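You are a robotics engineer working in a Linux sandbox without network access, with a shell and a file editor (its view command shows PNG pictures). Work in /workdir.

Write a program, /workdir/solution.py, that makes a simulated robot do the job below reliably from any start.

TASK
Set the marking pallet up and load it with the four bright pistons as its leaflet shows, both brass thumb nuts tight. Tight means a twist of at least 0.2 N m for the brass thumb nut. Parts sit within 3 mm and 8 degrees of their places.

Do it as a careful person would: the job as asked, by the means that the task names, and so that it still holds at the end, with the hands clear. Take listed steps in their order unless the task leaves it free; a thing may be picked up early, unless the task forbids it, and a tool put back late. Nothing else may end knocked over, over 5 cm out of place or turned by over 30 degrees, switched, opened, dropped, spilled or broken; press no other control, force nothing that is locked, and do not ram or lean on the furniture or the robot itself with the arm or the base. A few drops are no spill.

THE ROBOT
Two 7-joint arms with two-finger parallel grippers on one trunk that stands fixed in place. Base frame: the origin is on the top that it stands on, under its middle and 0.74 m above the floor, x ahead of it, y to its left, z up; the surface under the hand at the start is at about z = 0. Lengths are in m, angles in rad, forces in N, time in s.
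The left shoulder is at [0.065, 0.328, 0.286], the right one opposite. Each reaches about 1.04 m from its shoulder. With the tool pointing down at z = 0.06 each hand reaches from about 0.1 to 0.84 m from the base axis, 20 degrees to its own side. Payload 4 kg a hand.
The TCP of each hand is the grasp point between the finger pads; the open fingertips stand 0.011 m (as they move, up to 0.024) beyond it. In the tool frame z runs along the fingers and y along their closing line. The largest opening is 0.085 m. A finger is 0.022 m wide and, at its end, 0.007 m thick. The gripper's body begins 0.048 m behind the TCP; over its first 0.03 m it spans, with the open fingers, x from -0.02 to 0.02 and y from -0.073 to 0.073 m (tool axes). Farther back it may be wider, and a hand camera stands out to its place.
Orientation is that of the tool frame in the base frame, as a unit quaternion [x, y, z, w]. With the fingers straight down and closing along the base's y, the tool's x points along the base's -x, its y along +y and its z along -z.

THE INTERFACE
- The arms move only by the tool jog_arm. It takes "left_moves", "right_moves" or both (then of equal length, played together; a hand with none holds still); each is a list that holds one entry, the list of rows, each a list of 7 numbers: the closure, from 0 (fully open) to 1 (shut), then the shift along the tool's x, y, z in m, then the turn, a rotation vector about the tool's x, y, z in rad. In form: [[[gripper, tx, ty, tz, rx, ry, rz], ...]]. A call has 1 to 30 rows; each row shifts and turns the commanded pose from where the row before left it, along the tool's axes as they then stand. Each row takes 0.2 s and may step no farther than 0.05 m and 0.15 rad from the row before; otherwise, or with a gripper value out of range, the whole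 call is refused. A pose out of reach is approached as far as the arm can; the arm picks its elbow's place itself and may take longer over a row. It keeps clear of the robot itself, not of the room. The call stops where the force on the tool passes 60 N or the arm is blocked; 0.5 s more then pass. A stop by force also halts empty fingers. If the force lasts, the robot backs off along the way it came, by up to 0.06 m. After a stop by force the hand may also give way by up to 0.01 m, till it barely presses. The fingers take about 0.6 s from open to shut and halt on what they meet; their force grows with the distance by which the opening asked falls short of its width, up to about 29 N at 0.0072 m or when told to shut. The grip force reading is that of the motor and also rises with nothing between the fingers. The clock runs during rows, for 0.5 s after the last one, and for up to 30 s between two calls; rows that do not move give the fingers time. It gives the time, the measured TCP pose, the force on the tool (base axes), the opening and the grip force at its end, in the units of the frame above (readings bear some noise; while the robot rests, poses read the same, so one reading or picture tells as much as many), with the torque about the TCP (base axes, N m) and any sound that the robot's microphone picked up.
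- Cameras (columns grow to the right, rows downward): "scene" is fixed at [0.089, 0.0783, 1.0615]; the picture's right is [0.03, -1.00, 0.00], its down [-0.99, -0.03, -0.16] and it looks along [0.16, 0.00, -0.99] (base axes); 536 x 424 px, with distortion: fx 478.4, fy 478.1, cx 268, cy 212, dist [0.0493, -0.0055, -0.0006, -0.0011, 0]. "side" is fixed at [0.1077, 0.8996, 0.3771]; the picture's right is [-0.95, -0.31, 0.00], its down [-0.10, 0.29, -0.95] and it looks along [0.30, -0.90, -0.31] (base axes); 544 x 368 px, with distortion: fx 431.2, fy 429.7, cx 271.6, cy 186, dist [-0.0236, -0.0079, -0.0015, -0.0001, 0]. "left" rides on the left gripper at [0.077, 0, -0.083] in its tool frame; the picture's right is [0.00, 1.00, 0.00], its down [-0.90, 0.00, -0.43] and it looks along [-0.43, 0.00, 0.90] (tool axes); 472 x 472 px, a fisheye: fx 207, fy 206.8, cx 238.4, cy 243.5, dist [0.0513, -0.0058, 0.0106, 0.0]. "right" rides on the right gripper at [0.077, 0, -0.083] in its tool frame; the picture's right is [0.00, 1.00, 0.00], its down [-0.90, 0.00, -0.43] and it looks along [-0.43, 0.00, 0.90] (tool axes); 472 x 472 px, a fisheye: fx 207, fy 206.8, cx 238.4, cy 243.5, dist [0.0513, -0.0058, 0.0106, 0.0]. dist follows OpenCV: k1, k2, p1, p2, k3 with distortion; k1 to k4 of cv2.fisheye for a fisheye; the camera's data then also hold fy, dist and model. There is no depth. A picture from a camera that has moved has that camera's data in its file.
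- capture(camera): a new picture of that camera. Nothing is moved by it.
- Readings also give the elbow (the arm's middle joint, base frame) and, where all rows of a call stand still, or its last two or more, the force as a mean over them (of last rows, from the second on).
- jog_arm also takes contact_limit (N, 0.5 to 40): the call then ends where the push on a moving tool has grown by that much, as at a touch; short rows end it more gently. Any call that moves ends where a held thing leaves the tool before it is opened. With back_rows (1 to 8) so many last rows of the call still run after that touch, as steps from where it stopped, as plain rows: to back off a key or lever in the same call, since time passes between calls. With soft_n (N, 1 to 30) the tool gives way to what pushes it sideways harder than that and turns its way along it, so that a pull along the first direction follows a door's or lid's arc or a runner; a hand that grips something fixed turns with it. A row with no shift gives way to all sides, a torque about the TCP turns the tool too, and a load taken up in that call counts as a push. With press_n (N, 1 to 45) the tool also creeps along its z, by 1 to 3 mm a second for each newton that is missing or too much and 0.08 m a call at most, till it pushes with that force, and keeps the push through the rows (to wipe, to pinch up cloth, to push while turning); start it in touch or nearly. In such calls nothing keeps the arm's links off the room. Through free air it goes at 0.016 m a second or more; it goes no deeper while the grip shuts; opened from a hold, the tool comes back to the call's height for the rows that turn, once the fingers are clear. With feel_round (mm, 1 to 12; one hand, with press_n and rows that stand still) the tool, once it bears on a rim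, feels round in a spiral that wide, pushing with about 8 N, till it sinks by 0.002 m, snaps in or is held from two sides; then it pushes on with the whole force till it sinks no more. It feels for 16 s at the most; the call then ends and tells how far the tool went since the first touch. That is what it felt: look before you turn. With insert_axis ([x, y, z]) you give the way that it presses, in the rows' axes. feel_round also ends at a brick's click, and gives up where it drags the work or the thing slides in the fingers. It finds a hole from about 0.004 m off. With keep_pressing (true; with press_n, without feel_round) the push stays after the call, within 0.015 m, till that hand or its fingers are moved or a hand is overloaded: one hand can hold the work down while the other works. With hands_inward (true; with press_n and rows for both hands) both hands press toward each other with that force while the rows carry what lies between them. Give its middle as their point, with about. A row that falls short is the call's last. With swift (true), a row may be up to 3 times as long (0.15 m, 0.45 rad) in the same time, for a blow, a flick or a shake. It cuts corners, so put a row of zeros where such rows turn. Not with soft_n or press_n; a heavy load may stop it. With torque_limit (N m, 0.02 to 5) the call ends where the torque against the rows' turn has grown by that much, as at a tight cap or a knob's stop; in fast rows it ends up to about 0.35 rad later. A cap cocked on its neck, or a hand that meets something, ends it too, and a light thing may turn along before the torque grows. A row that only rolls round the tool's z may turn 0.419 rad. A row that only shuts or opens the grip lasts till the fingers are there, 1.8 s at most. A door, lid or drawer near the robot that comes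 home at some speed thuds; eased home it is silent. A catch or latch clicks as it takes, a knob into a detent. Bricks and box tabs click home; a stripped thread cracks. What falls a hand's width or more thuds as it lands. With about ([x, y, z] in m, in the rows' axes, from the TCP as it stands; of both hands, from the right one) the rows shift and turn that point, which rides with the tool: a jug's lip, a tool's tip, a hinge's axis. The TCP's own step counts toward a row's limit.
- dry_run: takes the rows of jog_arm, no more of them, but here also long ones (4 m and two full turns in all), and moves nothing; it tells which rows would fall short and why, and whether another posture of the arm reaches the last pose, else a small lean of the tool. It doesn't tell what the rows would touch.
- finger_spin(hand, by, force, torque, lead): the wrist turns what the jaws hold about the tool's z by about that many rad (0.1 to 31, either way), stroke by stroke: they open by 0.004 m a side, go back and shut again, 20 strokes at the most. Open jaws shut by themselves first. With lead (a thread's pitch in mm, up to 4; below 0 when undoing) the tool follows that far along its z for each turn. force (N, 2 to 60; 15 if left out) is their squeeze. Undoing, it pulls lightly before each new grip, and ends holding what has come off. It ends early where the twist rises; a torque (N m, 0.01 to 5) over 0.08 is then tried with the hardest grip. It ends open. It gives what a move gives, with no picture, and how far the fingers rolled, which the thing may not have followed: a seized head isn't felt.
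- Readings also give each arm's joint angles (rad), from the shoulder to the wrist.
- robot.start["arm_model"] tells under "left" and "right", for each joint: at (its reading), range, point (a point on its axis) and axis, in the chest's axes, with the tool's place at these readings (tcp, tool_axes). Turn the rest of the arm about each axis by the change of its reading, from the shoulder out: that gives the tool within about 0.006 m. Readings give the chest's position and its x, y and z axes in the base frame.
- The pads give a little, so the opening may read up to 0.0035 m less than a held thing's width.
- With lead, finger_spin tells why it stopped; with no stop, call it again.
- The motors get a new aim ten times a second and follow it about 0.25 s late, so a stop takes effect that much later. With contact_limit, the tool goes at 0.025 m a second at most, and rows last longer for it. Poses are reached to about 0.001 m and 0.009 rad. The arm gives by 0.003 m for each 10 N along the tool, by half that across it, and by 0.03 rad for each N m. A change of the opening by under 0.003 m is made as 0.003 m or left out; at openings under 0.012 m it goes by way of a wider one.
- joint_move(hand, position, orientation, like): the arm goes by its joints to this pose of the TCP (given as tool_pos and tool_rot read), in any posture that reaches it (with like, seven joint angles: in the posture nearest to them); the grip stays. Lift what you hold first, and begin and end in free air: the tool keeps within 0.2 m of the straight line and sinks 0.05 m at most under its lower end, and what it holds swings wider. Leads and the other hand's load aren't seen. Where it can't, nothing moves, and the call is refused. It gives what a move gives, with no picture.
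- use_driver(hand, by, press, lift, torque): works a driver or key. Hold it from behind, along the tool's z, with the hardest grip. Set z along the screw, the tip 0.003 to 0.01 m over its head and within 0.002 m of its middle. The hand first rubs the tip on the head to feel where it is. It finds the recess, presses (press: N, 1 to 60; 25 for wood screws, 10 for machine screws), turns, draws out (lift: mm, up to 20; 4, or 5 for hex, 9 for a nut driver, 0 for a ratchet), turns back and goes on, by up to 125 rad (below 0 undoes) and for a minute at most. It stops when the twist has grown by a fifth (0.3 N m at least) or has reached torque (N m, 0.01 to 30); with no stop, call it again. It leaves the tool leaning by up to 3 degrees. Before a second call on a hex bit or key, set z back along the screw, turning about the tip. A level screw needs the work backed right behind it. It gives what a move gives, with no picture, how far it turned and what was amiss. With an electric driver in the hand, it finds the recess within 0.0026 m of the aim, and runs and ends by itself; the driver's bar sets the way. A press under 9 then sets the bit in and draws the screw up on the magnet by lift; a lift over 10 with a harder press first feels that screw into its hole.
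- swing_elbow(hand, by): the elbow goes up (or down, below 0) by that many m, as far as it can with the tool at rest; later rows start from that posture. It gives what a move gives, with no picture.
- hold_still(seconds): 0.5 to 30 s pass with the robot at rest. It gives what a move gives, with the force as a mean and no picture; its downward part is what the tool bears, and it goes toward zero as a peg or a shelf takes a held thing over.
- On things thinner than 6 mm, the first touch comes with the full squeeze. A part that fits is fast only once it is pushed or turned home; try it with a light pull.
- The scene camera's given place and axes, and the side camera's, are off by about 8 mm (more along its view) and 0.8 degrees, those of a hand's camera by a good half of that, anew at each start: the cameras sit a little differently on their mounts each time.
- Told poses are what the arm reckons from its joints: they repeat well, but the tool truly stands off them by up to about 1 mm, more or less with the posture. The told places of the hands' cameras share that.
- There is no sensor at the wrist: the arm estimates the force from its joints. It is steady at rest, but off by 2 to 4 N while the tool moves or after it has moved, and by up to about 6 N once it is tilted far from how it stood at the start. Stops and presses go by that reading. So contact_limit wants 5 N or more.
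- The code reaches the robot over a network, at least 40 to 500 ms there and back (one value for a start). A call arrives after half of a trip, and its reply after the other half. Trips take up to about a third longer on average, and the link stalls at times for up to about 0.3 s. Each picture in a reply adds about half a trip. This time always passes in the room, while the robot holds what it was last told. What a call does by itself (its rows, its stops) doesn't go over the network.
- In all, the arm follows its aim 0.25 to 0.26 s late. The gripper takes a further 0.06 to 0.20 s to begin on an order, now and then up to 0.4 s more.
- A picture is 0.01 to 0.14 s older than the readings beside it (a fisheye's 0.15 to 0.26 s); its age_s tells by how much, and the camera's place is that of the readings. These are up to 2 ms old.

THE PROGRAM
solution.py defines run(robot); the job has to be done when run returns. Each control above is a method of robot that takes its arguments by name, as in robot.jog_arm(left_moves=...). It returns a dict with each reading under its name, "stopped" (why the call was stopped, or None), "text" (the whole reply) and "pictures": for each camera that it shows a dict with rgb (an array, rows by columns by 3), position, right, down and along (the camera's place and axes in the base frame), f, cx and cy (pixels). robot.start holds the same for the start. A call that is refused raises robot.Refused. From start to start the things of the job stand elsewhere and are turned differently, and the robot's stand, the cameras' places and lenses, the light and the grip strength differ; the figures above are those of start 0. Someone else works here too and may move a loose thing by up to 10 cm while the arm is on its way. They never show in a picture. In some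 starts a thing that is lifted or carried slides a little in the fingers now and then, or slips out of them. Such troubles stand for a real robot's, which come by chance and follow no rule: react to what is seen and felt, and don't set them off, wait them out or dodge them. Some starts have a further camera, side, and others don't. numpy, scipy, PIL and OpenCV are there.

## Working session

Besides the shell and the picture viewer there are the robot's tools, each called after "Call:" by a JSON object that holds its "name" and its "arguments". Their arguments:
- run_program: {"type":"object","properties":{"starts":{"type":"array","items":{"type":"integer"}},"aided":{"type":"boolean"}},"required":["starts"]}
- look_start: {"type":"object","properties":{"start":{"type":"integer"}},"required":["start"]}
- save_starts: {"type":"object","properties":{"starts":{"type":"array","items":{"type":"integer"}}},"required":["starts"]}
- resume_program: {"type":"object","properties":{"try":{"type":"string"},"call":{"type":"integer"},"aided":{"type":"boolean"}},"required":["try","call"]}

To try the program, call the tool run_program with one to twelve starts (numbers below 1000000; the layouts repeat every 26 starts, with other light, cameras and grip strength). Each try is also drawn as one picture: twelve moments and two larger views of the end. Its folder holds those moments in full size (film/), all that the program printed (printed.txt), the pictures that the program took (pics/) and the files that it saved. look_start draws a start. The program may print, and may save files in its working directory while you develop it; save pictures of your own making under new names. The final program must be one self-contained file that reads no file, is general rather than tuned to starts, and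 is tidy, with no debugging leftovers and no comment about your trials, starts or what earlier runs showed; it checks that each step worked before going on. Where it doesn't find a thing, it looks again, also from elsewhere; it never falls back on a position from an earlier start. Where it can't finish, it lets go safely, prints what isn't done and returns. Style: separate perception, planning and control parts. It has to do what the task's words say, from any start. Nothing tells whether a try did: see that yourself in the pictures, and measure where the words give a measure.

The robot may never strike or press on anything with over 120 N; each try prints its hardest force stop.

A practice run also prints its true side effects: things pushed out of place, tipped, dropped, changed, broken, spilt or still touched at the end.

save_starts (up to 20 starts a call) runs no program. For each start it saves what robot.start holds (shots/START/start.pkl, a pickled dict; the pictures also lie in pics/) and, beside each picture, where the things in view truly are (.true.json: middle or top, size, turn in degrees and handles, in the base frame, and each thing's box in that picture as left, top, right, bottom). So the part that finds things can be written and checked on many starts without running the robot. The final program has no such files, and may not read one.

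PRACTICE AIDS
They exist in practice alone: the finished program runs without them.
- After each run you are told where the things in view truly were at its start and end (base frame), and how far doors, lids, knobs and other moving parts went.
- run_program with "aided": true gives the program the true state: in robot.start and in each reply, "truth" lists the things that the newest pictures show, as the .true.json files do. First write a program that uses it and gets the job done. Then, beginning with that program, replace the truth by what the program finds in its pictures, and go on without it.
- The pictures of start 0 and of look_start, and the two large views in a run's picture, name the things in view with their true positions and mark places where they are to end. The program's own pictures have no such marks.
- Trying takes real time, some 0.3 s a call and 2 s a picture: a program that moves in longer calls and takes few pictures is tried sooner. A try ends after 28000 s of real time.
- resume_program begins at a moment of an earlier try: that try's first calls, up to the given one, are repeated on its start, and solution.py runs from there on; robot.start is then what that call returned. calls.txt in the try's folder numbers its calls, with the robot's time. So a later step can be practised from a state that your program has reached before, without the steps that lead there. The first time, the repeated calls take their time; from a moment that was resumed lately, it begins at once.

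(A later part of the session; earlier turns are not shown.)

```bash
cd /workdir; cat src/00_head.py src/10_geometry.py src/15_solid.py src/20_chain.py src/25_hand.py
```

```text
"""Sets the marking pallet up and loads it as its leaflet shows.

The leaflet's order: spigots, index pins, pistons, key, spacer sleeves, mask plate, thumb nuts.
The file has four layers: models of the robot and the parts, perception, planning and control.
"""

import contextlib
import copy
import functools
import itertools
import math
from dataclasses import dataclass, field

import cv2
import numpy as np
from scipy import ndimage
from scipy.sparse.csgraph import dijkstra
from scipy.spatial.transform import Rotation
# ======================================================================================
# Geometry
# ======================================================================================

MM = 0.001
X, Y, Z = np.eye(3)
TOOL_DOWN = np.diag([-1.0, 1.0, -1.0])


def unit(v):
    v = np.asarray(v, float)
    return v / np.maximum(np.linalg.norm(v, axis=-1, keepdims=True), 1e-12)


def norm(v):
    return np.linalg.norm(v, axis=-1)


def wrap(angle, period=2 * np.pi):
    return (angle + period / 2) % period - period / 2


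def turn(axis, angle):
    """Rotation matrices about one unit axis by any array of angles."""
    k = np.array([[0, -axis[2], axis[1]], [axis[2], 0, -axis[0]], [-axis[1], axis[0], 0.0]])
    angle = np.asarray(angle, float)[..., None, None]
    return np.eye(3) + np.sin(angle) * k + (1 - np.cos(angle)) * (k @ k)


def rotation(rotvec):
    return Rotation.from_rotvec(rotvec).as_matrix()


def rotvec(matrix):
    return Rotation.from_matrix(matrix).as_rotvec()


def pose(position=(0, 0, 0), matrix=None):
    """Homogeneous transforms; arrays of positions or matrices give arrays of them."""
    position = np.asarray(position, float)
    matrix = np.eye(3) if matrix is None else np.asarray(matrix, float)
    out = np.zeros(np.broadcast_shapes(position.shape[:-1], matrix.shape[:-2]) + (4, 4))
    out[..., :3, :3], out[..., :3, 3], out[..., 3, 3] = matrix, position, 1
    return out


def flat_pose(x, y, z, yaw=0.0):
    return pose((x, y, z), turn(Z, yaw))


def inverse(frame):
    back = np.swapaxes(frame[..., :3, :3], -1, -2)
    return pose(-np.einsum("...ij,...j->...i", back, frame[..., :3, 3]), back)


def apply(frame, points):
    """Points (n, 3) carried by one transform or by each of an array of them."""
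    points = np.asarray(points, float)
    if frame.ndim == 2:
        return points @ frame[:3, :3].T + frame[:3, 3]
    return points @ np.swapaxes(frame[..., :3, :3], -1, -2) + frame[..., None, :3, 3]


def shifted(frame, offset):
    out = frame.copy()
    out[..., :3, 3] += offset
    return out


def turned(frame, matrix, about):
    """A pose after a rotation, given in base axes, about a point."""
    about = np.asarray(about, float)
    return pose(about - matrix @ about, matrix) @ frame


def between(a, b, share):
    """Poses on the straight way from a to b."""
    share = np.asarray(share, float)[..., None]
    spin = rotation(share * rotvec(a[:3, :3].T @ b[:3, :3]))
    return pose(a[:3, 3] + share * (b[:3, 3] - a[:3, 3]), a[:3, :3] @ spin)


def gap(a, b):
    """Distance and angle between two poses."""
    return norm(a[:3, 3] - b[:3, 3]), norm(rotvec(a[:3, :3].T @ b[:3, :3]))


def yaw_of(frame):
    return math.atan2(frame[1, 0] - frame[0, 1], frame[0, 0] + frame[1, 1])


def tilt_of(frame):
    return np.arccos(np.clip(frame[..., 2, 2], -1, 1))


def swing(a, b):
    """The shortest rotation that takes direction a to direction b."""
    axis = np.cross(a, b)
    if norm(axis) < 1e-9:
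        axis = np.cross(a, X if abs(a[0]) < 0.9 else Y) * 1e-9
    return turn(unit(axis), math.atan2(norm(axis), float(np.dot(a, b))))
@dataclass
class Solid:
    """A body made of blocks and rods, each with its own axes; a rod lies along its own z."""

    centre: np.ndarray = field(default_factory=lambda: np.zeros((0, 3)))
    axes: np.ndarray = field(default_factory=lambda: np.zeros((0, 3, 3)))
    half: np.ndarray = field(default_factory=lambda: np.zeros((0, 3)))
    round: np.ndarray = field(default_factory=lambda: np.zeros(0, bool))

    def __len__(self):
        return len(self.half)

    def __add__(self, other):
        return Solid(*(np.concatenate(p) for p in zip(vars(self).values(), vars(other).values())))

    def __getitem__(self, which):
        return Solid(*(values[which] for values in vars(self).values()))

    def moved(self, frame):
        return Solid(apply(frame, self.centre), frame[:3, :3] @ self.axes, self.half, self.round)

    def grown(self, margin):
        return Solid(self.centre, self.axes, self.half + margin, self.round)

    def around(self, points, margin):
        """The pieces that may come within a margin of any of the points."""
        points = points.reshape(-1, 3)
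        extent = np.einsum("nij,nj->ni", np.abs(self.axes), self.half) + margin
        return self[((self.centre + extent > points.min(axis=0))
                     & (self.centre - extent < points.max(axis=0))).all(axis=1)]

    def _local(self, points):
        """The three coordinates of the points in each piece's own axes."""
        return [points @ self.axes[:, :, i].T - np.sum(self.centre * self.axes[:, :, i], axis=1)
                for i in range(3)]

    def distances(self, points):
        """Signed distance of each point from each piece."""
        x, y, z = (np.abs(c) for c in self._local(points))
        x = np.where(self.round, np.sqrt(x * x + y * y), x) - self.half[:, 0]
        y = np.where(self.round, -1.0, y - self.half[:, 1])
        z = z - self.half[:, 2]
        outside = np.sqrt(np.maximum(x, 0) ** 2 + np.maximum(y, 0) ** 2 + np.maximum(z, 0) ** 2)
        return outside + np.minimum(np.maximum(np.maximum(x, y), z), 0)

    def distance(self, points):
        return self.distances(points).min(axis=-1, initial=1.0)

    def entry(self, eye, points):
        """Where the ray from the eye through each point first enters: 1 is at the point."""
        start = self._local(np.asarray(eye, float))
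        way = [np.where(np.abs(c - s) < 1e-12, 1e-12, c - s)
               for c, s in zip(self._local(points), start)]
        first, last = 0.0, np.inf
        for s, w, half in zip(start, way, self.half.T):
            a, b = (-half - s) / w, (half - s) / w
            first, last = np.maximum(first, np.minimum(a, b)), np.minimum(last, np.maximum(a, b))
        square = way[0] ** 2 + way[1] ** 2
        middle = -(start[0] * way[0] + start[1] * way[1]) / square
        spread = middle ** 2 - (start[0] ** 2 + start[1] ** 2 - self.half[:, 0] ** 2) / square
        root = np.where(self.round, np.where(spread < 0, -1, np.sqrt(np.abs(spread))), np.inf)
        first, last = np.maximum(first, middle - root), np.minimum(last, middle + root)
        return np.where(first < last, first, np.inf).min(axis=-1, initial=np.inf)

    def hull(self):
        """Points round both ends of each piece."""
        angle = np.arange(16) * np.pi / 8
        ring = np.stack([np.cos(angle), np.sin(angle)], axis=-1)
        ring = np.where(self.round[:, None, None], ring, ring / np.abs(ring).max(axis=1)[:, None])
        ends = [np.concatenate([ring, np.full((len(self), 16, 1), end)], axis=-1) for end in (-1, 1)]
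        local = np.concatenate(ends, axis=1) * self.half[:, None]
        return local @ np.swapaxes(self.axes, 1, 2) + self.centre[:, None]

    def balls(self, grain):
        """Balls (x, y, z, radius) that fill the pieces; none is smaller than the grain."""
        out = [np.zeros((0, 4))]
        for centre, axes, half, is_round in zip(*vars(self).values()):
            radius = max(half.min(), grain)
            reach = np.maximum(half - np.minimum(radius, np.maximum(half.min(), 0.6 * grain)), 0)
            steps = [np.linspace(-r, r, 1 + math.ceil(1.4 * r / radius)) for r in reach]
            points = np.stack(np.meshgrid(*steps), axis=-1).reshape(-1, 3)
            if is_round:
                points[:, :2] *= np.minimum(1, reach[0] / (norm(points[:, :2]) + 1e-9))[:, None]
            out.append(np.column_stack([points @ axes.T + centre, np.full(len(points), radius)]))
        return np.concatenate(out)

    def creases(self, spacing):
        """Points along all sharp edges, and the edges' directions there."""
        points, tangents = [np.zeros((0, 3))], [np.zeros((0, 3))]
        for centre, axes, half, is_round in zip(*vars(self).values()):
            if is_round:
                edges = [circle(half[0], end * half[2] * Z, Z, spacing) for end in (-1, 1)]
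            else:
                edges = [line(np.roll([-1, a, b], i) * half, np.roll([1, a, b], i) * half, spacing)
                         for i in range(3) for a in (-1, 1) for b in (-1, 1)]
            points += [p @ axes.T + centre for p, _ in edges]
            tangents += [t @ axes.T for _, t in edges]
        return np.concatenate(points), np.concatenate(tangents)

    def flanks(self, eye, spacing):
        """Points and directions along the lines where the eye's rays graze the rods."""
        edges = [(np.zeros((0, 3)), np.zeros((0, 3)))]
        for centre, axes, half, _ in zip(*vars(self[self.round]).values()):
            x, y, _ = (eye - centre) @ axes
            if math.hypot(x, y) > 1.05 * half[0]:
                for side in (-1, 1):
                    angle = math.atan2(y, x) + side * math.acos(half[0] / math.hypot(x, y))
                    foot = centre + half[0] * axes @ [math.cos(angle), math.sin(angle), 0]
                    edges.append(line(foot - half[2] * axes[:, 2], foot + half[2] * axes[:, 2], spacing))
        return tuple(np.concatenate(values) for values in zip(*edges))


def circle(radius, centre, normal, spacing):
    angle = np.linspace(0, 2 * np.pi, max(12, int(2 * np.pi * radius / spacing)), endpoint=False)
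    outward = turn(Z, angle)[:, :, 0] @ swing(Z, normal).T
    return centre + radius * outward, np.cross(normal, outward)


def line(a, b, spacing):
    count = max(1, int(norm(b - a) / spacing))
    share = (np.arange(count)[:, None] + 0.5) / count
    return a + share * (b - a), np.tile(unit(b - a), (count, 1))


def piece(centre, half, is_round=False, axes=None):
    axes = np.eye(3) if axes is None else axes
    return Solid(np.array([centre], float), axes[None], np.array([half], float), np.array([is_round]))


def block(x, y, z):
    """A block from its extents along the three axes, in mm."""
    low, high = np.array([x, y, z], float).T * MM
    return piece((low + high) / 2, (high - low) / 2)


def rod(diameter, z, x=0.0, y=0.0):
    """An upright rod from its diameter and its extent in height, in mm."""
    return piece(np.array([x, y, sum(z) / 2]) * MM,
                 np.array([diameter, diameter, z[1] - z[0]]) * MM / 2, True)


def bar(a, b, radius):
    """A rod from one point to another, in m."""
    a, b = np.asarray(a, float), np.asarray(b, float)
    return piece((a + b) / 2, (radius, radius, norm(b - a) / 2), True, swing(Z, unit(b - a)))


def joined(solids):
    return sum(solids, Solid())
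# ======================================================================================
# Model of the robot
# ======================================================================================


class Chain:
    """Kinematics of one seven-joint arm, for whole arrays of postures at once."""

    def __init__(self, model, chest):
        points = np.array(model["point"] + [model["tcp"]], float)
        axes = unit(model["axis"])
        tool = np.array(model["tool_axes"], float).T
        for i in range(6, -1, -1):
            back = turn(axes[i], -model["at"][i])
            points[i + 1:] = (points[i + 1:] - points[i]) @ back.T + points[i]
            axes[i + 1:] = axes[i + 1:] @ back.T
            tool = back @ tool
        points += chest
        self.points, self.axes = points[:7], np.round(axes)
        self.home = pose(points[7], np.round(tool))
        self.low, self.high = np.array(model["range"], float).T
        self.sense = self.axes.sum(axis=1)
        self.shoulder = np.array([*points[0, :2], points[1, 2]])
        self.upper, self.fore, self.hand = np.diff(points[[1, 3, 5, 7], 2])

    def links(self, q):
        frame, out = np.eye(4), []
        for i in range(7):
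            spin = turn(self.axes[i], q[..., i])
            frame = frame @ pose(self.points[i] - spin @ self.points[i], spin)
            out.append(frame)
        return out

    def tool(self, q):
        return self.links(q)[-1] @ self.home

    def joints(self, q):
        """Shoulder, elbow and wrist centres and the tool's pose."""
        links = self.links(q)
        places = [apply(links[i], [[*self.shoulder[:2], self.points[i, 2]]])[..., 0, :]
                  for i in (1, 3, 5)]
        return (*places, links[-1] @ self.home)

    def refine(self, q, goal, rounds=5):
        """The least change of posture that brings the tool to its goal, and what is left over."""
        for i in range(rounds + 1):
            links = self.links(q)
            tool = links[-1] @ self.home
            spin = 0.5 * np.cross(tool[..., :3, :3], goal[..., :3, :3], axis=-2).sum(axis=-1)
            miss = np.concatenate([goal[..., :3, 3] - tool[..., :3, 3], 0.3 * spin], axis=-1)
            if i == rounds:
                return q, norm(miss)
            columns = []
            for link, axis, point in zip(links, self.axes, self.points):
                axis = link[..., :3, :3] @ axis
                lever = tool[..., :3, 3] - link[..., :3, :3] @ point - link[..., :3, 3]
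                columns.append(np.concatenate([np.cross(axis, lever), 0.3 * axis], axis=-1))
            jacobian = np.stack(columns, axis=-1)
            back = np.swapaxes(jacobian, -1, -2)
            step = back @ np.linalg.solve(jacobian @ back + 2e-5 * np.eye(6), miss[..., None])
            q = q + np.clip(step[..., 0], -0.3, 0.3)

    def solve(self, goal, swivel):
        """Postures with the elbow swivelled out of the upright plane, and whether they exist."""
        reach = goal[..., :3, 3] - self.hand * goal[..., :3, 2] - self.shoulder
        span, along = norm(reach), unit(reach)
        aside = unit(np.cross(Z, along))
        up = np.cross(along, aside)
        cosine = (self.upper ** 2 + span ** 2 - self.fore ** 2) / (2 * self.upper * span)
        lift = np.arccos(np.clip(cosine, -1, 0.9999))[..., None]
        swivel = np.asarray(swivel, float)[..., None]
        upper = along * np.cos(lift) + np.sin(lift) * (up * np.cos(swivel) + aside * np.sin(swivel))
        fore = unit(reach - self.upper * upper)
        lean = np.where(np.sum(upper * along * [1, 1, 0], axis=-1) < 0, -1.0, 1.0)
        a1, a2 = self._polar(upper, lean)
        frame = turn(Z, a1) @ turn(Y, a2)
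        a3, a4 = self._polar(np.einsum("...ji,...j->...i", frame, fore), 1.0)
        frame = frame @ turn(Z, a3) @ turn(Y, a4)
        rest = np.swapaxes(frame, -1, -2) @ goal[..., :3, :3] @ self.home[:3, :3].T
        a5, a6 = self._polar(rest[..., 2], np.where(rest[..., 0, 2] < 0, -1.0, 1.0))
        rest = np.swapaxes(turn(Z, a5) @ turn(Y, a6), -1, -2) @ rest
        a7 = np.arctan2(rest[..., 1, 0], rest[..., 0, 0])
        q = np.stack([a1, a2, a3, a4, a5, a6, a7], axis=-1) * self.sense
        q, miss = self.refine(q, goal, 2)
        q = wrap(q)
        return q, (miss < 1.5 * MM) & (cosine < 1)

    @staticmethod
    def _polar(direction, sign):
        x, y, z = np.moveaxis(direction, -1, 0)
        return np.arctan2(sign * y, sign * x), sign * np.arccos(np.clip(z, -1, 1))

    def slack(self, q):
        """How far each joint is from its nearer limit."""
        return np.minimum(q - self.low, self.high - q)
FULL_OPENING = 0.0853
PAD_WIDTH, PAD_LENGTH = 0.022, 0.0375
HAND_CAMERA = np.array([0.077, 0.0, -0.083])


def fingertip(opening):
    """How far the fingertips stand beyond the TCP; they move on an arc as they shut."""
    return math.sqrt(0.0575 ** 2 - (0.037 - (FULL_OPENING - opening) / 2) ** 2) - 0.033


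def hand_solid(opening):
    """The fingers, their links and the palm, in the tool's axes."""
    inner, tip = opening / 2 / MM, fingertip(opening) / MM
    shut = 0.8 * (1 - opening / FULL_OPENING)
    crank = (30.6 + 31.7 * math.cos(shut - 0.12), -83.5 + 31.7 * math.sin(shut - 0.12))
    heel, knuckle = (inner + 7.5, tip - 44.5), (inner + 25.5, tip - 51)
    links = [((13.2, -77.5), heel, 19.5), (heel, knuckle, 14), ((inner + 9, tip - 32), knuckle, 8),
             (knuckle, crank, 14), ((30.6, -83.5), crank, 14)]
    finger = (block((-11, 11), (inner, inner + 7), (tip - 37.5, tip))
              + block((-8.5, 8.5), (inner + 7, inner + 14), (tip - 45, tip - 5)))
    for a, b, half_width in links:
        a, b = np.array([0, *a]) * MM, np.array([0, *b]) * MM
        finger += piece((a + b) / 2, (half_width * MM, 6 * MM, norm(b - a) / 2 + 5 * MM),
                        axes=turn(X, math.atan2(a[1] - b[1], b[2] - a[2])))
    palm = (block((-20, 20), (-24, 24), (-80, -53.5)) + block((-30, 30), (-40, 40), (-100, -72))
            + rod(78, (-150, -84)))
    return finger + finger.moved(flat_pose(0, 0, 0, np.pi)) + palm


def camera_mounts():
    """The hand's camera on its bracket and the wrist's own sensor head, in the tool's axes."""
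    return (block((64, 96), (-15, 15), (-102, -72)) + block((30, 80), (-8, 8), (-125, -100))
            + block((30, 85), (-50, 50), (-175, -140)))


def stand_solid(chains):
    """What never moves of the robot: the camera boom and the columns of the arms."""
    boom = (rod(104, (0, 60)) + block((-140, 62), (-32, 32), (55, 115))
            + bar((-0.11, 0, 0.1), (-0.3, 0, 0.72), 0.035) + bar((-0.3, 0, 0.72), (0.0, 0, 0.92), 0.05))
    return boom + joined(bar(c.shoulder * [1, 1, 0], c.shoulder + 0.05 * Z, 0.049) for c in chains)


def arm_solid(chain, q):
    """The links of one arm, from the shoulder to the back of the hand."""
    shoulder, elbow, wrist, tool = chain.joints(q)
    links = [(shoulder, elbow, 0.058), (elbow, wrist, 0.052), (wrist, apply(tool, -0.19 * Z), 0.046)]
    return joined(bar(a - unit(b - a) * r, b + unit(b - a) * r, r) for a, b, r in links)
```

```bash
cd /workdir; cat src/30_parts.py src/40_camera.py src/45_fit.py
```

```text
# ======================================================================================
# Models of the parts (sizes in mm; a part's origin is the middle of the face it seats on)
# ======================================================================================


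class Mark:
    """A circle on a face; the named colour layer is higher inside it (sign 1) or outside (-1)."""

    def __init__(self, diameter, centre, layer="shade", sign=1, normal=Z, spacing=2.0):
        self.layer, self.sign, self.normal = layer, sign, np.asarray(normal, float)
        self.points, self.tangents = circle(
            diameter * MM / 2, np.array(centre) * MM, self.normal, spacing * MM)


class Model:
    """A thing as the cameras see it: (colour, solid) pairs, the most striking first, and marks.

    It is spotted by its first colour, unless another is named. Its bulk takes up room but has
    edges too faint to be looked for.
    """

    def __init__(self, paints, marks=(), spacing=1.5, bulk=Solid(), colour=None):
        self.paints, self.marks, self.spacing = paints, list(marks), spacing * MM
        self.colour, self.blob = colour or paints[0][0], paints[0][1]
        painted = joined(solid for _, solid in paints)
        self.solid, self.creases = bulk + painted, painted.creases(self.spacing)
        self.hull = self.solid.hull().reshape(-1, 3)
        self.middle = self.blob.centre[0]
        self.radius = norm(self.hull - self.middle).max()
        self.blob_radius = norm(self.blob.hull() - self.middle).max()


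@dataclass(eq=False)
class Kind:
    """A kind of part: how it looks and lies, where it is gripped and where it belongs."""

    name: str
    model: Model
    symmetry: int    # how many turns about its z look alike; 0 for any
    width: float     # between the fingers, which close along its y unless it is round there
    face: tuple      # where the fingers hold it: length along its x (0 if round), lowest and highest z
    goals: list      # its places, in the pallet's axes
    entry: float     # how far above its place it meets what takes it
    leans: tuple = ()
    falls: tuple = (90, 180)
    push: float = 8.0

    @property
    def is_round(self):
        return self.face[0] == 0

    def width_in(self, hold):
        """What lies between the fingers when it sits like this in the tool's axes."""
        return self.width if self.is_round or abs(hold[1, 1]) > 0.7 else self.face[0] * MM

    def twin(self, frame, near, any_turn=False):
        """A pose turned about its own axis, as far as that makes no difference, to be near another."""
        yaw = yaw_of(inverse(frame) @ near)
        if self.symmetry and not any_turn:
            yaw -= wrap(yaw, 2 * np.pi / self.symmetry)
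        return frame @ flat_pose(0, 0, 0, yaw)

    def mismatch(self, a, b, any_turn=False):
        """Distance and angle between two poses of this kind, but for its symmetry."""
        middle = pose(self.model.middle)
        return gap(self.twin(a, b, any_turn) @ middle, b @ middle)


PALLET_TOP, KIT_TOP = 0.018, 0.020
SEATS = {"blue": [(-40, -40), (40, 40)], "red": [(40, -40), (-40, 40)]}
PIN_HOLES = [(x, y) for y in (-82, 82) for x in (-40, 40)]
STUDS = [(-88, 0), (88, 0)]
SOCKET = (86, -84)
STUD_HEIGHT, TAB_HEIGHT, CROWN_HEIGHT, SLEEVE_HEIGHT, MASK_HEIGHT = 72, 6, 52, 52.5, 3
TAB_HOLE = (0, -42, TAB_HEIGHT - 0.2)
THREAD_PITCH, THREAD_DEPTH, TIGHT = 1.25, 0.007, 0.2


def places(points, height):
    """Upright poses on the pallet, each with its -y toward the pallet's nearer long side."""
    return [flat_pose(x * MM, y * MM, height * MM, np.pi if y > 0 else 0.0) for x, y in points]


def pallet_model():
    marks = [Mark(6.4, (x, y, 0)) for x, y in PIN_HOLES]
    for colour, hole in (("blue", 14.4), ("red", 11.4)):
        for x, y in SEATS[colour]:
            marks += [Mark(37.6, (x, y, 0.4), colour, spacing=3), Mark(hole, (x, y, 0), spacing=3),
                      Mark(24.1, (x, y, 0.4), colour, -1, spacing=3)]
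    x, y = SOCKET
    return Model([("grey", block((-106, 106), (-100.2, 100.2), (-0.1, 0))),
                  ("shade", block((x - 15.3, x + 15.3), (y - 6.35, y + 6.35), (0, 11.7))),
                  (None, joined(rod(7.8, (0, STUD_HEIGHT - 1.3), x, y) for x, y in STUDS))], marks, 4,
                 bulk=block((-106, 106), (-100.2, 100.2), (-18, -0.1)))


def spigot(colour, disc, height, step, blade, width, stub):
    body = (rod(disc, (0, height - 0.2)) + rod(step, (height - 0.2, height + 4.8))
            + block((-blade / 2, blade / 2), (-width / 2, width / 2), (height + 4.8, height + 17.9))
            + block((-8.75, 8.75), (-50.8, -15), (0, TAB_HEIGHT - 0.2)))
    model = Model([(colour, body), (None, rod(stub, (-10, 0)))], [Mark(6.4, TAB_HOLE, None)])
    return Kind(colour + " spigot", model, 1, (width + 0.3) * MM, (blade, height + 6.8, height + 17),
                places(SEATS[colour], 0), 0.010, leans=(13, 24, 35), falls=(60, 100, 160, 180))


def piston(name, colour, diameter, height):
    scale = diameter / 52
    marks = [Mark(27.5 * scale, (0, 0, height), None)]
    marks += [Mark(14 * scale, (0, side * 24 * scale, 19.5 * scale), normal=side * Y) for side in (-1, 1)]
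    model = Model([("grey", rod(diameter - 0.55, (height - 0.1, height))),
                   (None, rod(diameter - 0.55, (0, height - 0.1)))], marks)
    return Kind(name + " piston", model, 2, diameter * MM, (0, height - 17, height - 1),
                places(SEATS[colour], CROWN_HEIGHT - height), 0.018)


def mask_plate():
    holes = [(44, SEATS["blue"]), (36, SEATS["red"]), (9, STUDS)]
    marks = [Mark(size, (x, y, MASK_HEIGHT), "slate", -1, spacing=3) for size, spots in holes for x, y in spots]
    model = Model([("yellow", block((-20, 20), (-5.8, 5.8), (MASK_HEIGHT, 25))),
                   ("slate", block((-102, 102), (-72, 72), (0, MASK_HEIGHT)))], marks, 3)
    return Kind("mask plate", model, 2, 0.012, (40, 7, 24), places([(0, 0)], SLEEVE_HEIGHT),
                (STUD_HEIGHT - SLEEVE_HEIGHT) * MM, leans=(8, 18), falls=())


PALLET = pallet_model()
KIT = Model([("paper", block((-98, 98), (-145, 145), (-20, 0)))], spacing=8)
LEAFLET_SLOPE = pose(matrix=turn(Y, math.radians(32)))
LEAFLET = Model([("paper", block((0, 3), (-210, 210), (0, 312)).moved(LEAFLET_SLOPE))], spacing=10)
LEAFLET_STAND = block((0, 160), (-213, 213), (0, 312)).moved(LEAFLET_SLOPE)

BLUE_SPIGOT = spigot("blue", 52.9, 6, 44.3, 30, 14.5, 14)
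RED_SPIGOT = spigot("red", 44.7, 13, 37.4, 24.7, 12.1, 11)
PIN = Kind("index pin", Model([("yellow", rod(13.7, (0.2, 15.8))),
                               (None, rod(5.6, (-15, 0.2)) + rod(3, (-16, -15)))], spacing=1.0),
           0, 0.014, (0, 4, 15.5), places(PIN_HOLES, TAB_HEIGHT), 0.016, falls=(70, 90, 180))
WIDE_PISTON = piston("wide", "blue", 52, 46)
NARROW_PISTON = piston("narrow", "red", 44, 39)
KEY = Kind("key", Model([("green", block((-11.7, 11.7), (-3, 3), (0, 39.5)))]),
           2, 0.006, (23.4, 22, 37), places([SOCKET], 0), 0.012)
SLEEVE = Kind("spacer sleeve",
              Model([("shade", rod(17.6, (0, SLEEVE_HEIGHT)))], [Mark(8.9, (0, 0, SLEEVE_HEIGHT))], colour="dark"),
              0, 0.0174, (0, 33, 52), places(STUDS, 0), STUD_HEIGHT * MM, falls=(90,))
MASK = mask_plate()
NUT = Kind("thumb nut", Model([("yellow", rod(26.4, (6.3, 17))), (None, rod(14, (0, 6.3)))], [Mark(8, (0, 0, 17))]),
           0, 0.0264, (0, 7, 16.5), places(STUDS, SLEEVE_HEIGHT + MASK_HEIGHT),
           (STUD_HEIGHT - SLEEVE_HEIGHT - MASK_HEIGHT) * MM, falls=(45, 90, 180))
SPIGOTS, PISTONS = (BLUE_SPIGOT, RED_SPIGOT), (WIDE_PISTON, NARROW_PISTON)
STEPS = (BLUE_SPIGOT, RED_SPIGOT, PIN, WIDE_PISTON, NARROW_PISTON, KEY, SLEEVE, MASK, NUT)
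# ======================================================================================
# Perception: cameras and colours
# ======================================================================================


LAYERS = ("red", "blue", "yellow", "green", "grey", "shade", "slate", "dark", "wood", "paper")
EDGE_NOISE = 0.5


def ramp(value, low, high):
    return np.clip((value - low) / (high - low), 0, 1)


class View:
    """One picture with its camera's place and lens."""

    def __init__(self, picture, blockers):
        self.blockers, self.trust = blockers, 0.2
        self.rgb = np.asarray(picture["rgb"], np.float32)
        left, _, right = np.linalg.svd(
            np.array([picture["right"], picture["down"], picture["along"]], float).T)
        self.told = pose(picture["position"], left @ right)
        self.frame = self.told
        self.focal = np.array([picture["f"], picture.get("fy", picture["f"])], float)
        self.centre = np.array([picture["cx"], picture["cy"]], float)
        self.dist = np.zeros(5)
        self.dist[:len(picture.get("dist", []))] = picture.get("dist", [])
        self.fisheye = picture.get("model") == "fisheye"
        self.valid = np.ones(self.rgb.shape[:2], np.float32)
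        if self.fisheye:
            rows, columns = np.indices(self.valid.shape)
            radius = np.hypot(columns - self.centre[0], rows - self.centre[1])
            self.valid[radius > min(self.valid.shape) / 2 + 3] = 0
        self.layers, self.open = {}, None

    @property
    def eye(self):
        return self.frame[:3, 3]

    def lens(self, local):
        """Pixels of points that are given in the camera's axes."""
        x, y, z = np.moveaxis(local, -1, 0)
        k = self.dist
        if self.fisheye:
            radius = np.hypot(x, y) + 1e-12
            angle = np.arctan2(radius, z)
            t = angle * angle
            scale = angle * (1 + t * (k[0] + t * (k[1] + t * (k[2] + t * k[3])))) / radius
            a, b = x * scale, y * scale
        else:
            z = np.maximum(z, 1e-3)
            x, y = np.clip(x / z, -1.5, 1.5), np.clip(y / z, -1.5, 1.5)
            t = x * x + y * y
            scale = 1 + t * (k[0] + t * (k[1] + t * k[4]))
            a = x * scale + 2 * k[2] * x * y + k[3] * (t + 2 * x * x)
            b = y * scale + k[2] * (t + 2 * y * y) + 2 * k[3] * x * y
        return np.stack([a, b], axis=-1) * self.focal + self.centre

    def project(self, points):
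        return self.lens((np.asarray(points, float) - self.eye) @ self.frame[:3, :3])

    def rays(self, pixels):
        seen = (np.asarray(pixels, float) - self.centre) / self.focal
        guess = seen.copy()
        for _ in range(12):
            if self.fisheye:
                angle = norm(guess)[..., None]
                local = np.concatenate([unit(guess) * np.sin(angle), np.cos(angle)], axis=-1)
            else:
                local = unit(np.concatenate([guess, np.ones_like(guess[..., :1])], axis=-1))
            guess = guess + 0.7 * (seen - (self.lens(local) - self.centre) / self.focal)
        return local @ self.frame[:3, :3].T

    def on_level(self, pixels, height):
        """Where the rays of these pixels meet a level plane."""
        rays = self.rays(pixels)
        return self.eye + rays * ((height - self.eye[2]) / np.minimum(rays[..., 2:], -1e-3))

    def pixel_size(self, point):
        return norm(np.asarray(point) - self.eye) / self.focal[0]

    @staticmethod
    def sample(image, pixels, method=cv2.INTER_LINEAR):
        pixels = np.asarray(pixels, np.float32)
        flat = pixels.reshape(-1, 2)
        width = min(len(flat), 4096)
        if not width:
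            return np.zeros(pixels.shape[:-1] + image.shape[2:], image.dtype)
        padded = np.resize(flat, (-(-len(flat) // width), width, 2))
        values = cv2.remap(image, padded, None, method, borderMode=cv2.BORDER_CONSTANT)
        values = values.reshape((-1,) + image.shape[2:])[:len(flat)]
        return values.reshape(pixels.shape[:-1] + image.shape[2:])

    def sees(self, points):
        return self.sample(self.valid, self.project(points)) > 0.99

    def covered_by(self, solid):
        """Which pixels show a solid, with a small rim."""
        rows, columns = np.mgrid[1.5:self.valid.shape[0]:4, 1.5:self.valid.shape[1]:4]
        hit = solid.entry(self.eye, self.eye + self.rays(np.stack([columns, rows], axis=-1))) < 2
        hit = cv2.resize(hit.astype(np.float32), self.valid.shape[::-1])
        return (cv2.dilate(hit, np.ones((5, 5))) > 0.1).astype(np.float32)

    def unblocked(self):
        """Which pixels show the room and not the robot."""
        if self.open is None:
            self.open = self.valid * (1 - self.covered_by(self.blockers.grown(3 * MM)))
        return self.open

    def layer(self, name):
        """How much each pixel looks like a colour; shade and slate only count as differences."""
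        if not self.layers:
            red, green, blue = np.moveaxis(np.log(cv2.GaussianBlur(self.rgb, (0, 0), 0.6) + 4), -1, 0)
            warm, gold, light = red - green, green - blue, np.maximum(np.maximum(red, green), blue)
            grey = ramp(np.abs(warm + gold), 0.34, 0.16) * ramp(np.abs(warm), 0.22, 0.1)
            wood = ramp(warm, 0.06, 0.11) * ramp(warm, 0.4, 0.3) * ramp(gold, 0.08, 0.14) * ramp(gold, 0.5, 0.4)
            lit = (wood > 0.9) & (self.valid > 0)
            light -= np.percentile(light[lit], 75) if lit.any() else light.mean()
            self.layers = {
                "red": ramp(warm, 0.35, 0.75) * ramp(gold - warm, 0.1, -0.1),
                "blue": ramp(-warm - gold, 0.3, 0.7) * ramp(gold, -0.05, -0.2),
                "yellow": ramp(gold, 0.45, 0.85) * ramp(gold - warm, 0.1, 0.3) * ramp(warm, -0.2, -0.05),
                "green": ramp(np.minimum(-warm, gold), 0.12, 0.32),
                "grey": grey * ramp(light, -0.75, -0.45),
                "shade": -1.2 * light,
                "slate": 0.6 * grey - light,
                "dark": grey * ramp(light, -0.2, -0.5),
                "wood": wood * ramp(light, -0.75, -0.5),
                "paper": ramp(warm, 0.13, 0.08) * ramp(np.abs(gold), 0.3, 0.22) * ramp(light, -0.1, 0.15),
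            }
        return self.layers[name].astype(np.float32, copy=False)
CREASE, ANY_EDGE = -2, -1


@dataclass
class Edges:
    """Edges of a model as found in one picture."""

    points: np.ndarray
    slopes: np.ndarray
    offsets: np.ndarray
    found: np.ndarray
    weights: np.ndarray

    def jacobian(self, anchor):
        """Pixels that each edge moves per shift along and turn about the anchor's axes."""
        lever = np.cross(self.points - anchor[:3, 3], self.slopes)
        return np.hstack([self.slopes @ anchor[:3, :3], lever @ anchor[:3, :3]])

    def hits(self):
        return self.found * np.exp(-0.5 * (self.offsets / 0.9) ** 2)

    def support(self):
        return np.sum(self.hits() * self.weights) / (self.weights.sum() + 1)


def visible_edges(view, model, frame, blockers):
    """The model's edge points in sight, their normals, and which colour layer falls across each."""
    eye = apply(inverse(frame), view.eye)
    points, tangents = (np.concatenate(p) for p in zip(model.creases, model.solid.flanks(eye, model.spacing)))
    normals = unit(np.cross(tangents, points - eye))
    probe = 1.5 * normals * (norm(points - eye) / view.focal[0])[:, None]
    layers = np.full(len(points), CREASE)
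    for colour, solid in model.paints[::-1]:
        if colour:
            on_it = np.abs(solid.distance(points)) < 0.05 * MM
            behind, ahead = (np.isfinite(solid.entry(eye, points + s * probe)) for s in (-1, 1))
            outline = on_it & (behind != ahead)
            normals[outline & ahead] *= -1
            layers[outline] = LAYERS.index(colour)
    for mark in model.marks:
        facing = unit(eye - mark.points) @ mark.normal > 0.3
        outward = np.cross(mark.tangents, mark.normal)[facing] * mark.sign
        across = unit(np.cross(mark.tangents, mark.points - eye))[facing]
        across *= np.sign(np.sum(across * outward, axis=1))[:, None]
        points, normals = np.vstack([points, mark.points[facing]]), np.vstack([normals, across])
        layers = np.append(layers, np.full(len(across), LAYERS.index(mark.layer) if mark.layer else ANY_EDGE))
    free = model.solid.grown(-0.02 * MM).entry(eye, points) > 1
    points, normals, layers = apply(frame, points[free]), normals[free] @ frame[:3, :3].T, layers[free]
    size = view.pixel_size(points)[:, None]
    free = view.sees(points)
    for side in (-1.5, 1.5):
        free &= blockers.entry(view.eye, points + side * size * normals) > 1
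    return points[free], normals[free], layers[free]


def find_edges(view, model, frame, blockers, reach):
    """Searches across each of the model's edges, as far as reach pixels, for the real one.

    An edge with the wrong colour behind it counts less but still counts, for gloss and shade hide colours.
    """
    points, normals, layers = visible_edges(view, model, frame, blockers)
    if not len(points):
        return Edges(points, normals, *np.zeros((3, 0)))
    pixels = view.project(points)
    along = unit(view.project(points + 1e-5 * np.cross(normals, unit(points - view.eye))) - pixels)
    across = along[:, ::-1] * [1, -1]
    scale = np.sum((view.project(points + 1e-5 * normals) - pixels) * across, axis=1) / 1e-5
    across *= np.sign(scale)[:, None]
    steps = np.arange(-math.ceil(reach * 3) - 4, math.ceil(reach * 3) + 5) / 3
    track = pixels[:, None] + steps[:, None] * across[:, None]
    colour = sum(view.sample(view.rgb, track + s * along[:, None], cv2.INTER_CUBIC) for s in (-0.7, 0.7))
    contrast = norm(colour[:, 5:-1] - colour[:, 1:-5]) / 2
    gate = np.full(contrast.shape, 1.0)
    for index in set(layers[layers >= 0]):
        level = view.sample(view.layer(LAYERS[index]), track[layers == index])
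        gate[layers == index] = np.clip((level[:, :-6] - level[:, 6:]) / 0.25, 0.3, 1)
    steps = steps[3:-3]
    left, peak, right = contrast[:, :-2], contrast[:, 1:-1], contrast[:, 2:]
    strength = np.where((peak >= left) & (peak > right), peak * gate[:, 1:-1], 0)
    best = np.argmax(np.sqrt(strength) * np.exp(-0.5 * (steps[1:-1] / reach) ** 2), axis=1)
    left, peak, right, strength, gate = (v[np.arange(len(best)), best]
                                         for v in (left, peak, right, strength, gate[:, 1:-1]))
    offsets = steps[best + 1] + np.clip((left - right) / (left - 2 * peak + right - 1e-6), -1, 1) / 6
    found = ramp(strength, 5, 17) * (0.65 + 0.35 * gate)
    return Edges(points, normals * np.abs(scale)[:, None], offsets, found, np.where(layers == CREASE, 0.35, 1))


def robust_step(jacobian, offsets, weights, spread, pull, scale):
    """The step that best explains the offsets, against a prior that pulls it back to -pull."""
    step = np.zeros(len(spread))
    for width in (2 * scale, scale, scale, scale):
        share = weights / (1 + ((offsets - jacobian @ step) / width) ** 2) ** 2 / EDGE_NOISE ** 2
        information = (jacobian.T * share) @ jacobian + np.diag(spread ** -2.0)
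        step = np.linalg.solve(information, jacobian.T @ (share * offsets) - pull / spread ** 2)
    return step


def twist(step):
    return pose(step[:3], rotation(step[3:]))


@dataclass
class Fit:
    """A pose found from edges; for each picture, the share that agree and how many were in sight."""

    frame: np.ndarray
    supports: list
    counts: list

    @property
    def support(self):
        return np.dot(self.supports, self.counts) / (sum(self.counts) + 1e-9)


def fit_edges(model, frame, sights, spread, reaches=(3, 2, 1.5, 1.5), axes=None):
    """Moves a model till its edges lie on those of some pictures, given with what blocks them.

    spread is the prior's standard deviation (mm and degrees) along and about the given axes; each
    round searches as many pixels as its reach, and with no round the pose is only judged.
    """
    spread = np.concatenate([np.array(spread[:3]) * MM, np.radians(spread[3:])]) + 1e-7
    anchor = pose(apply(frame, model.middle), np.eye(3) if axes is None else axes)
    total = np.zeros(6)
    edges = [] if reaches else [find_edges(view, model, frame, blockers, 1.5) for view, blockers in sights]
    for reach in reaches:
        edges = [find_edges(view, model, frame, blockers, reach) for view, blockers in sights]
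        weights = np.concatenate([e.found * e.weights for e in edges])
        step = robust_step(np.vstack([e.jacobian(anchor) for e in edges]),
                           np.concatenate([e.offsets for e in edges]), weights, spread, total, reach / 2)
        frame = anchor @ twist(step) @ inverse(anchor) @ frame
        for e in edges:
            e.offsets -= e.jacobian(anchor) @ step
        anchor[:3, 3] = apply(frame, model.middle)
        total += step
    return Fit(frame, [e.support() for e in edges], [e.weights.sum() for e in edges])
```

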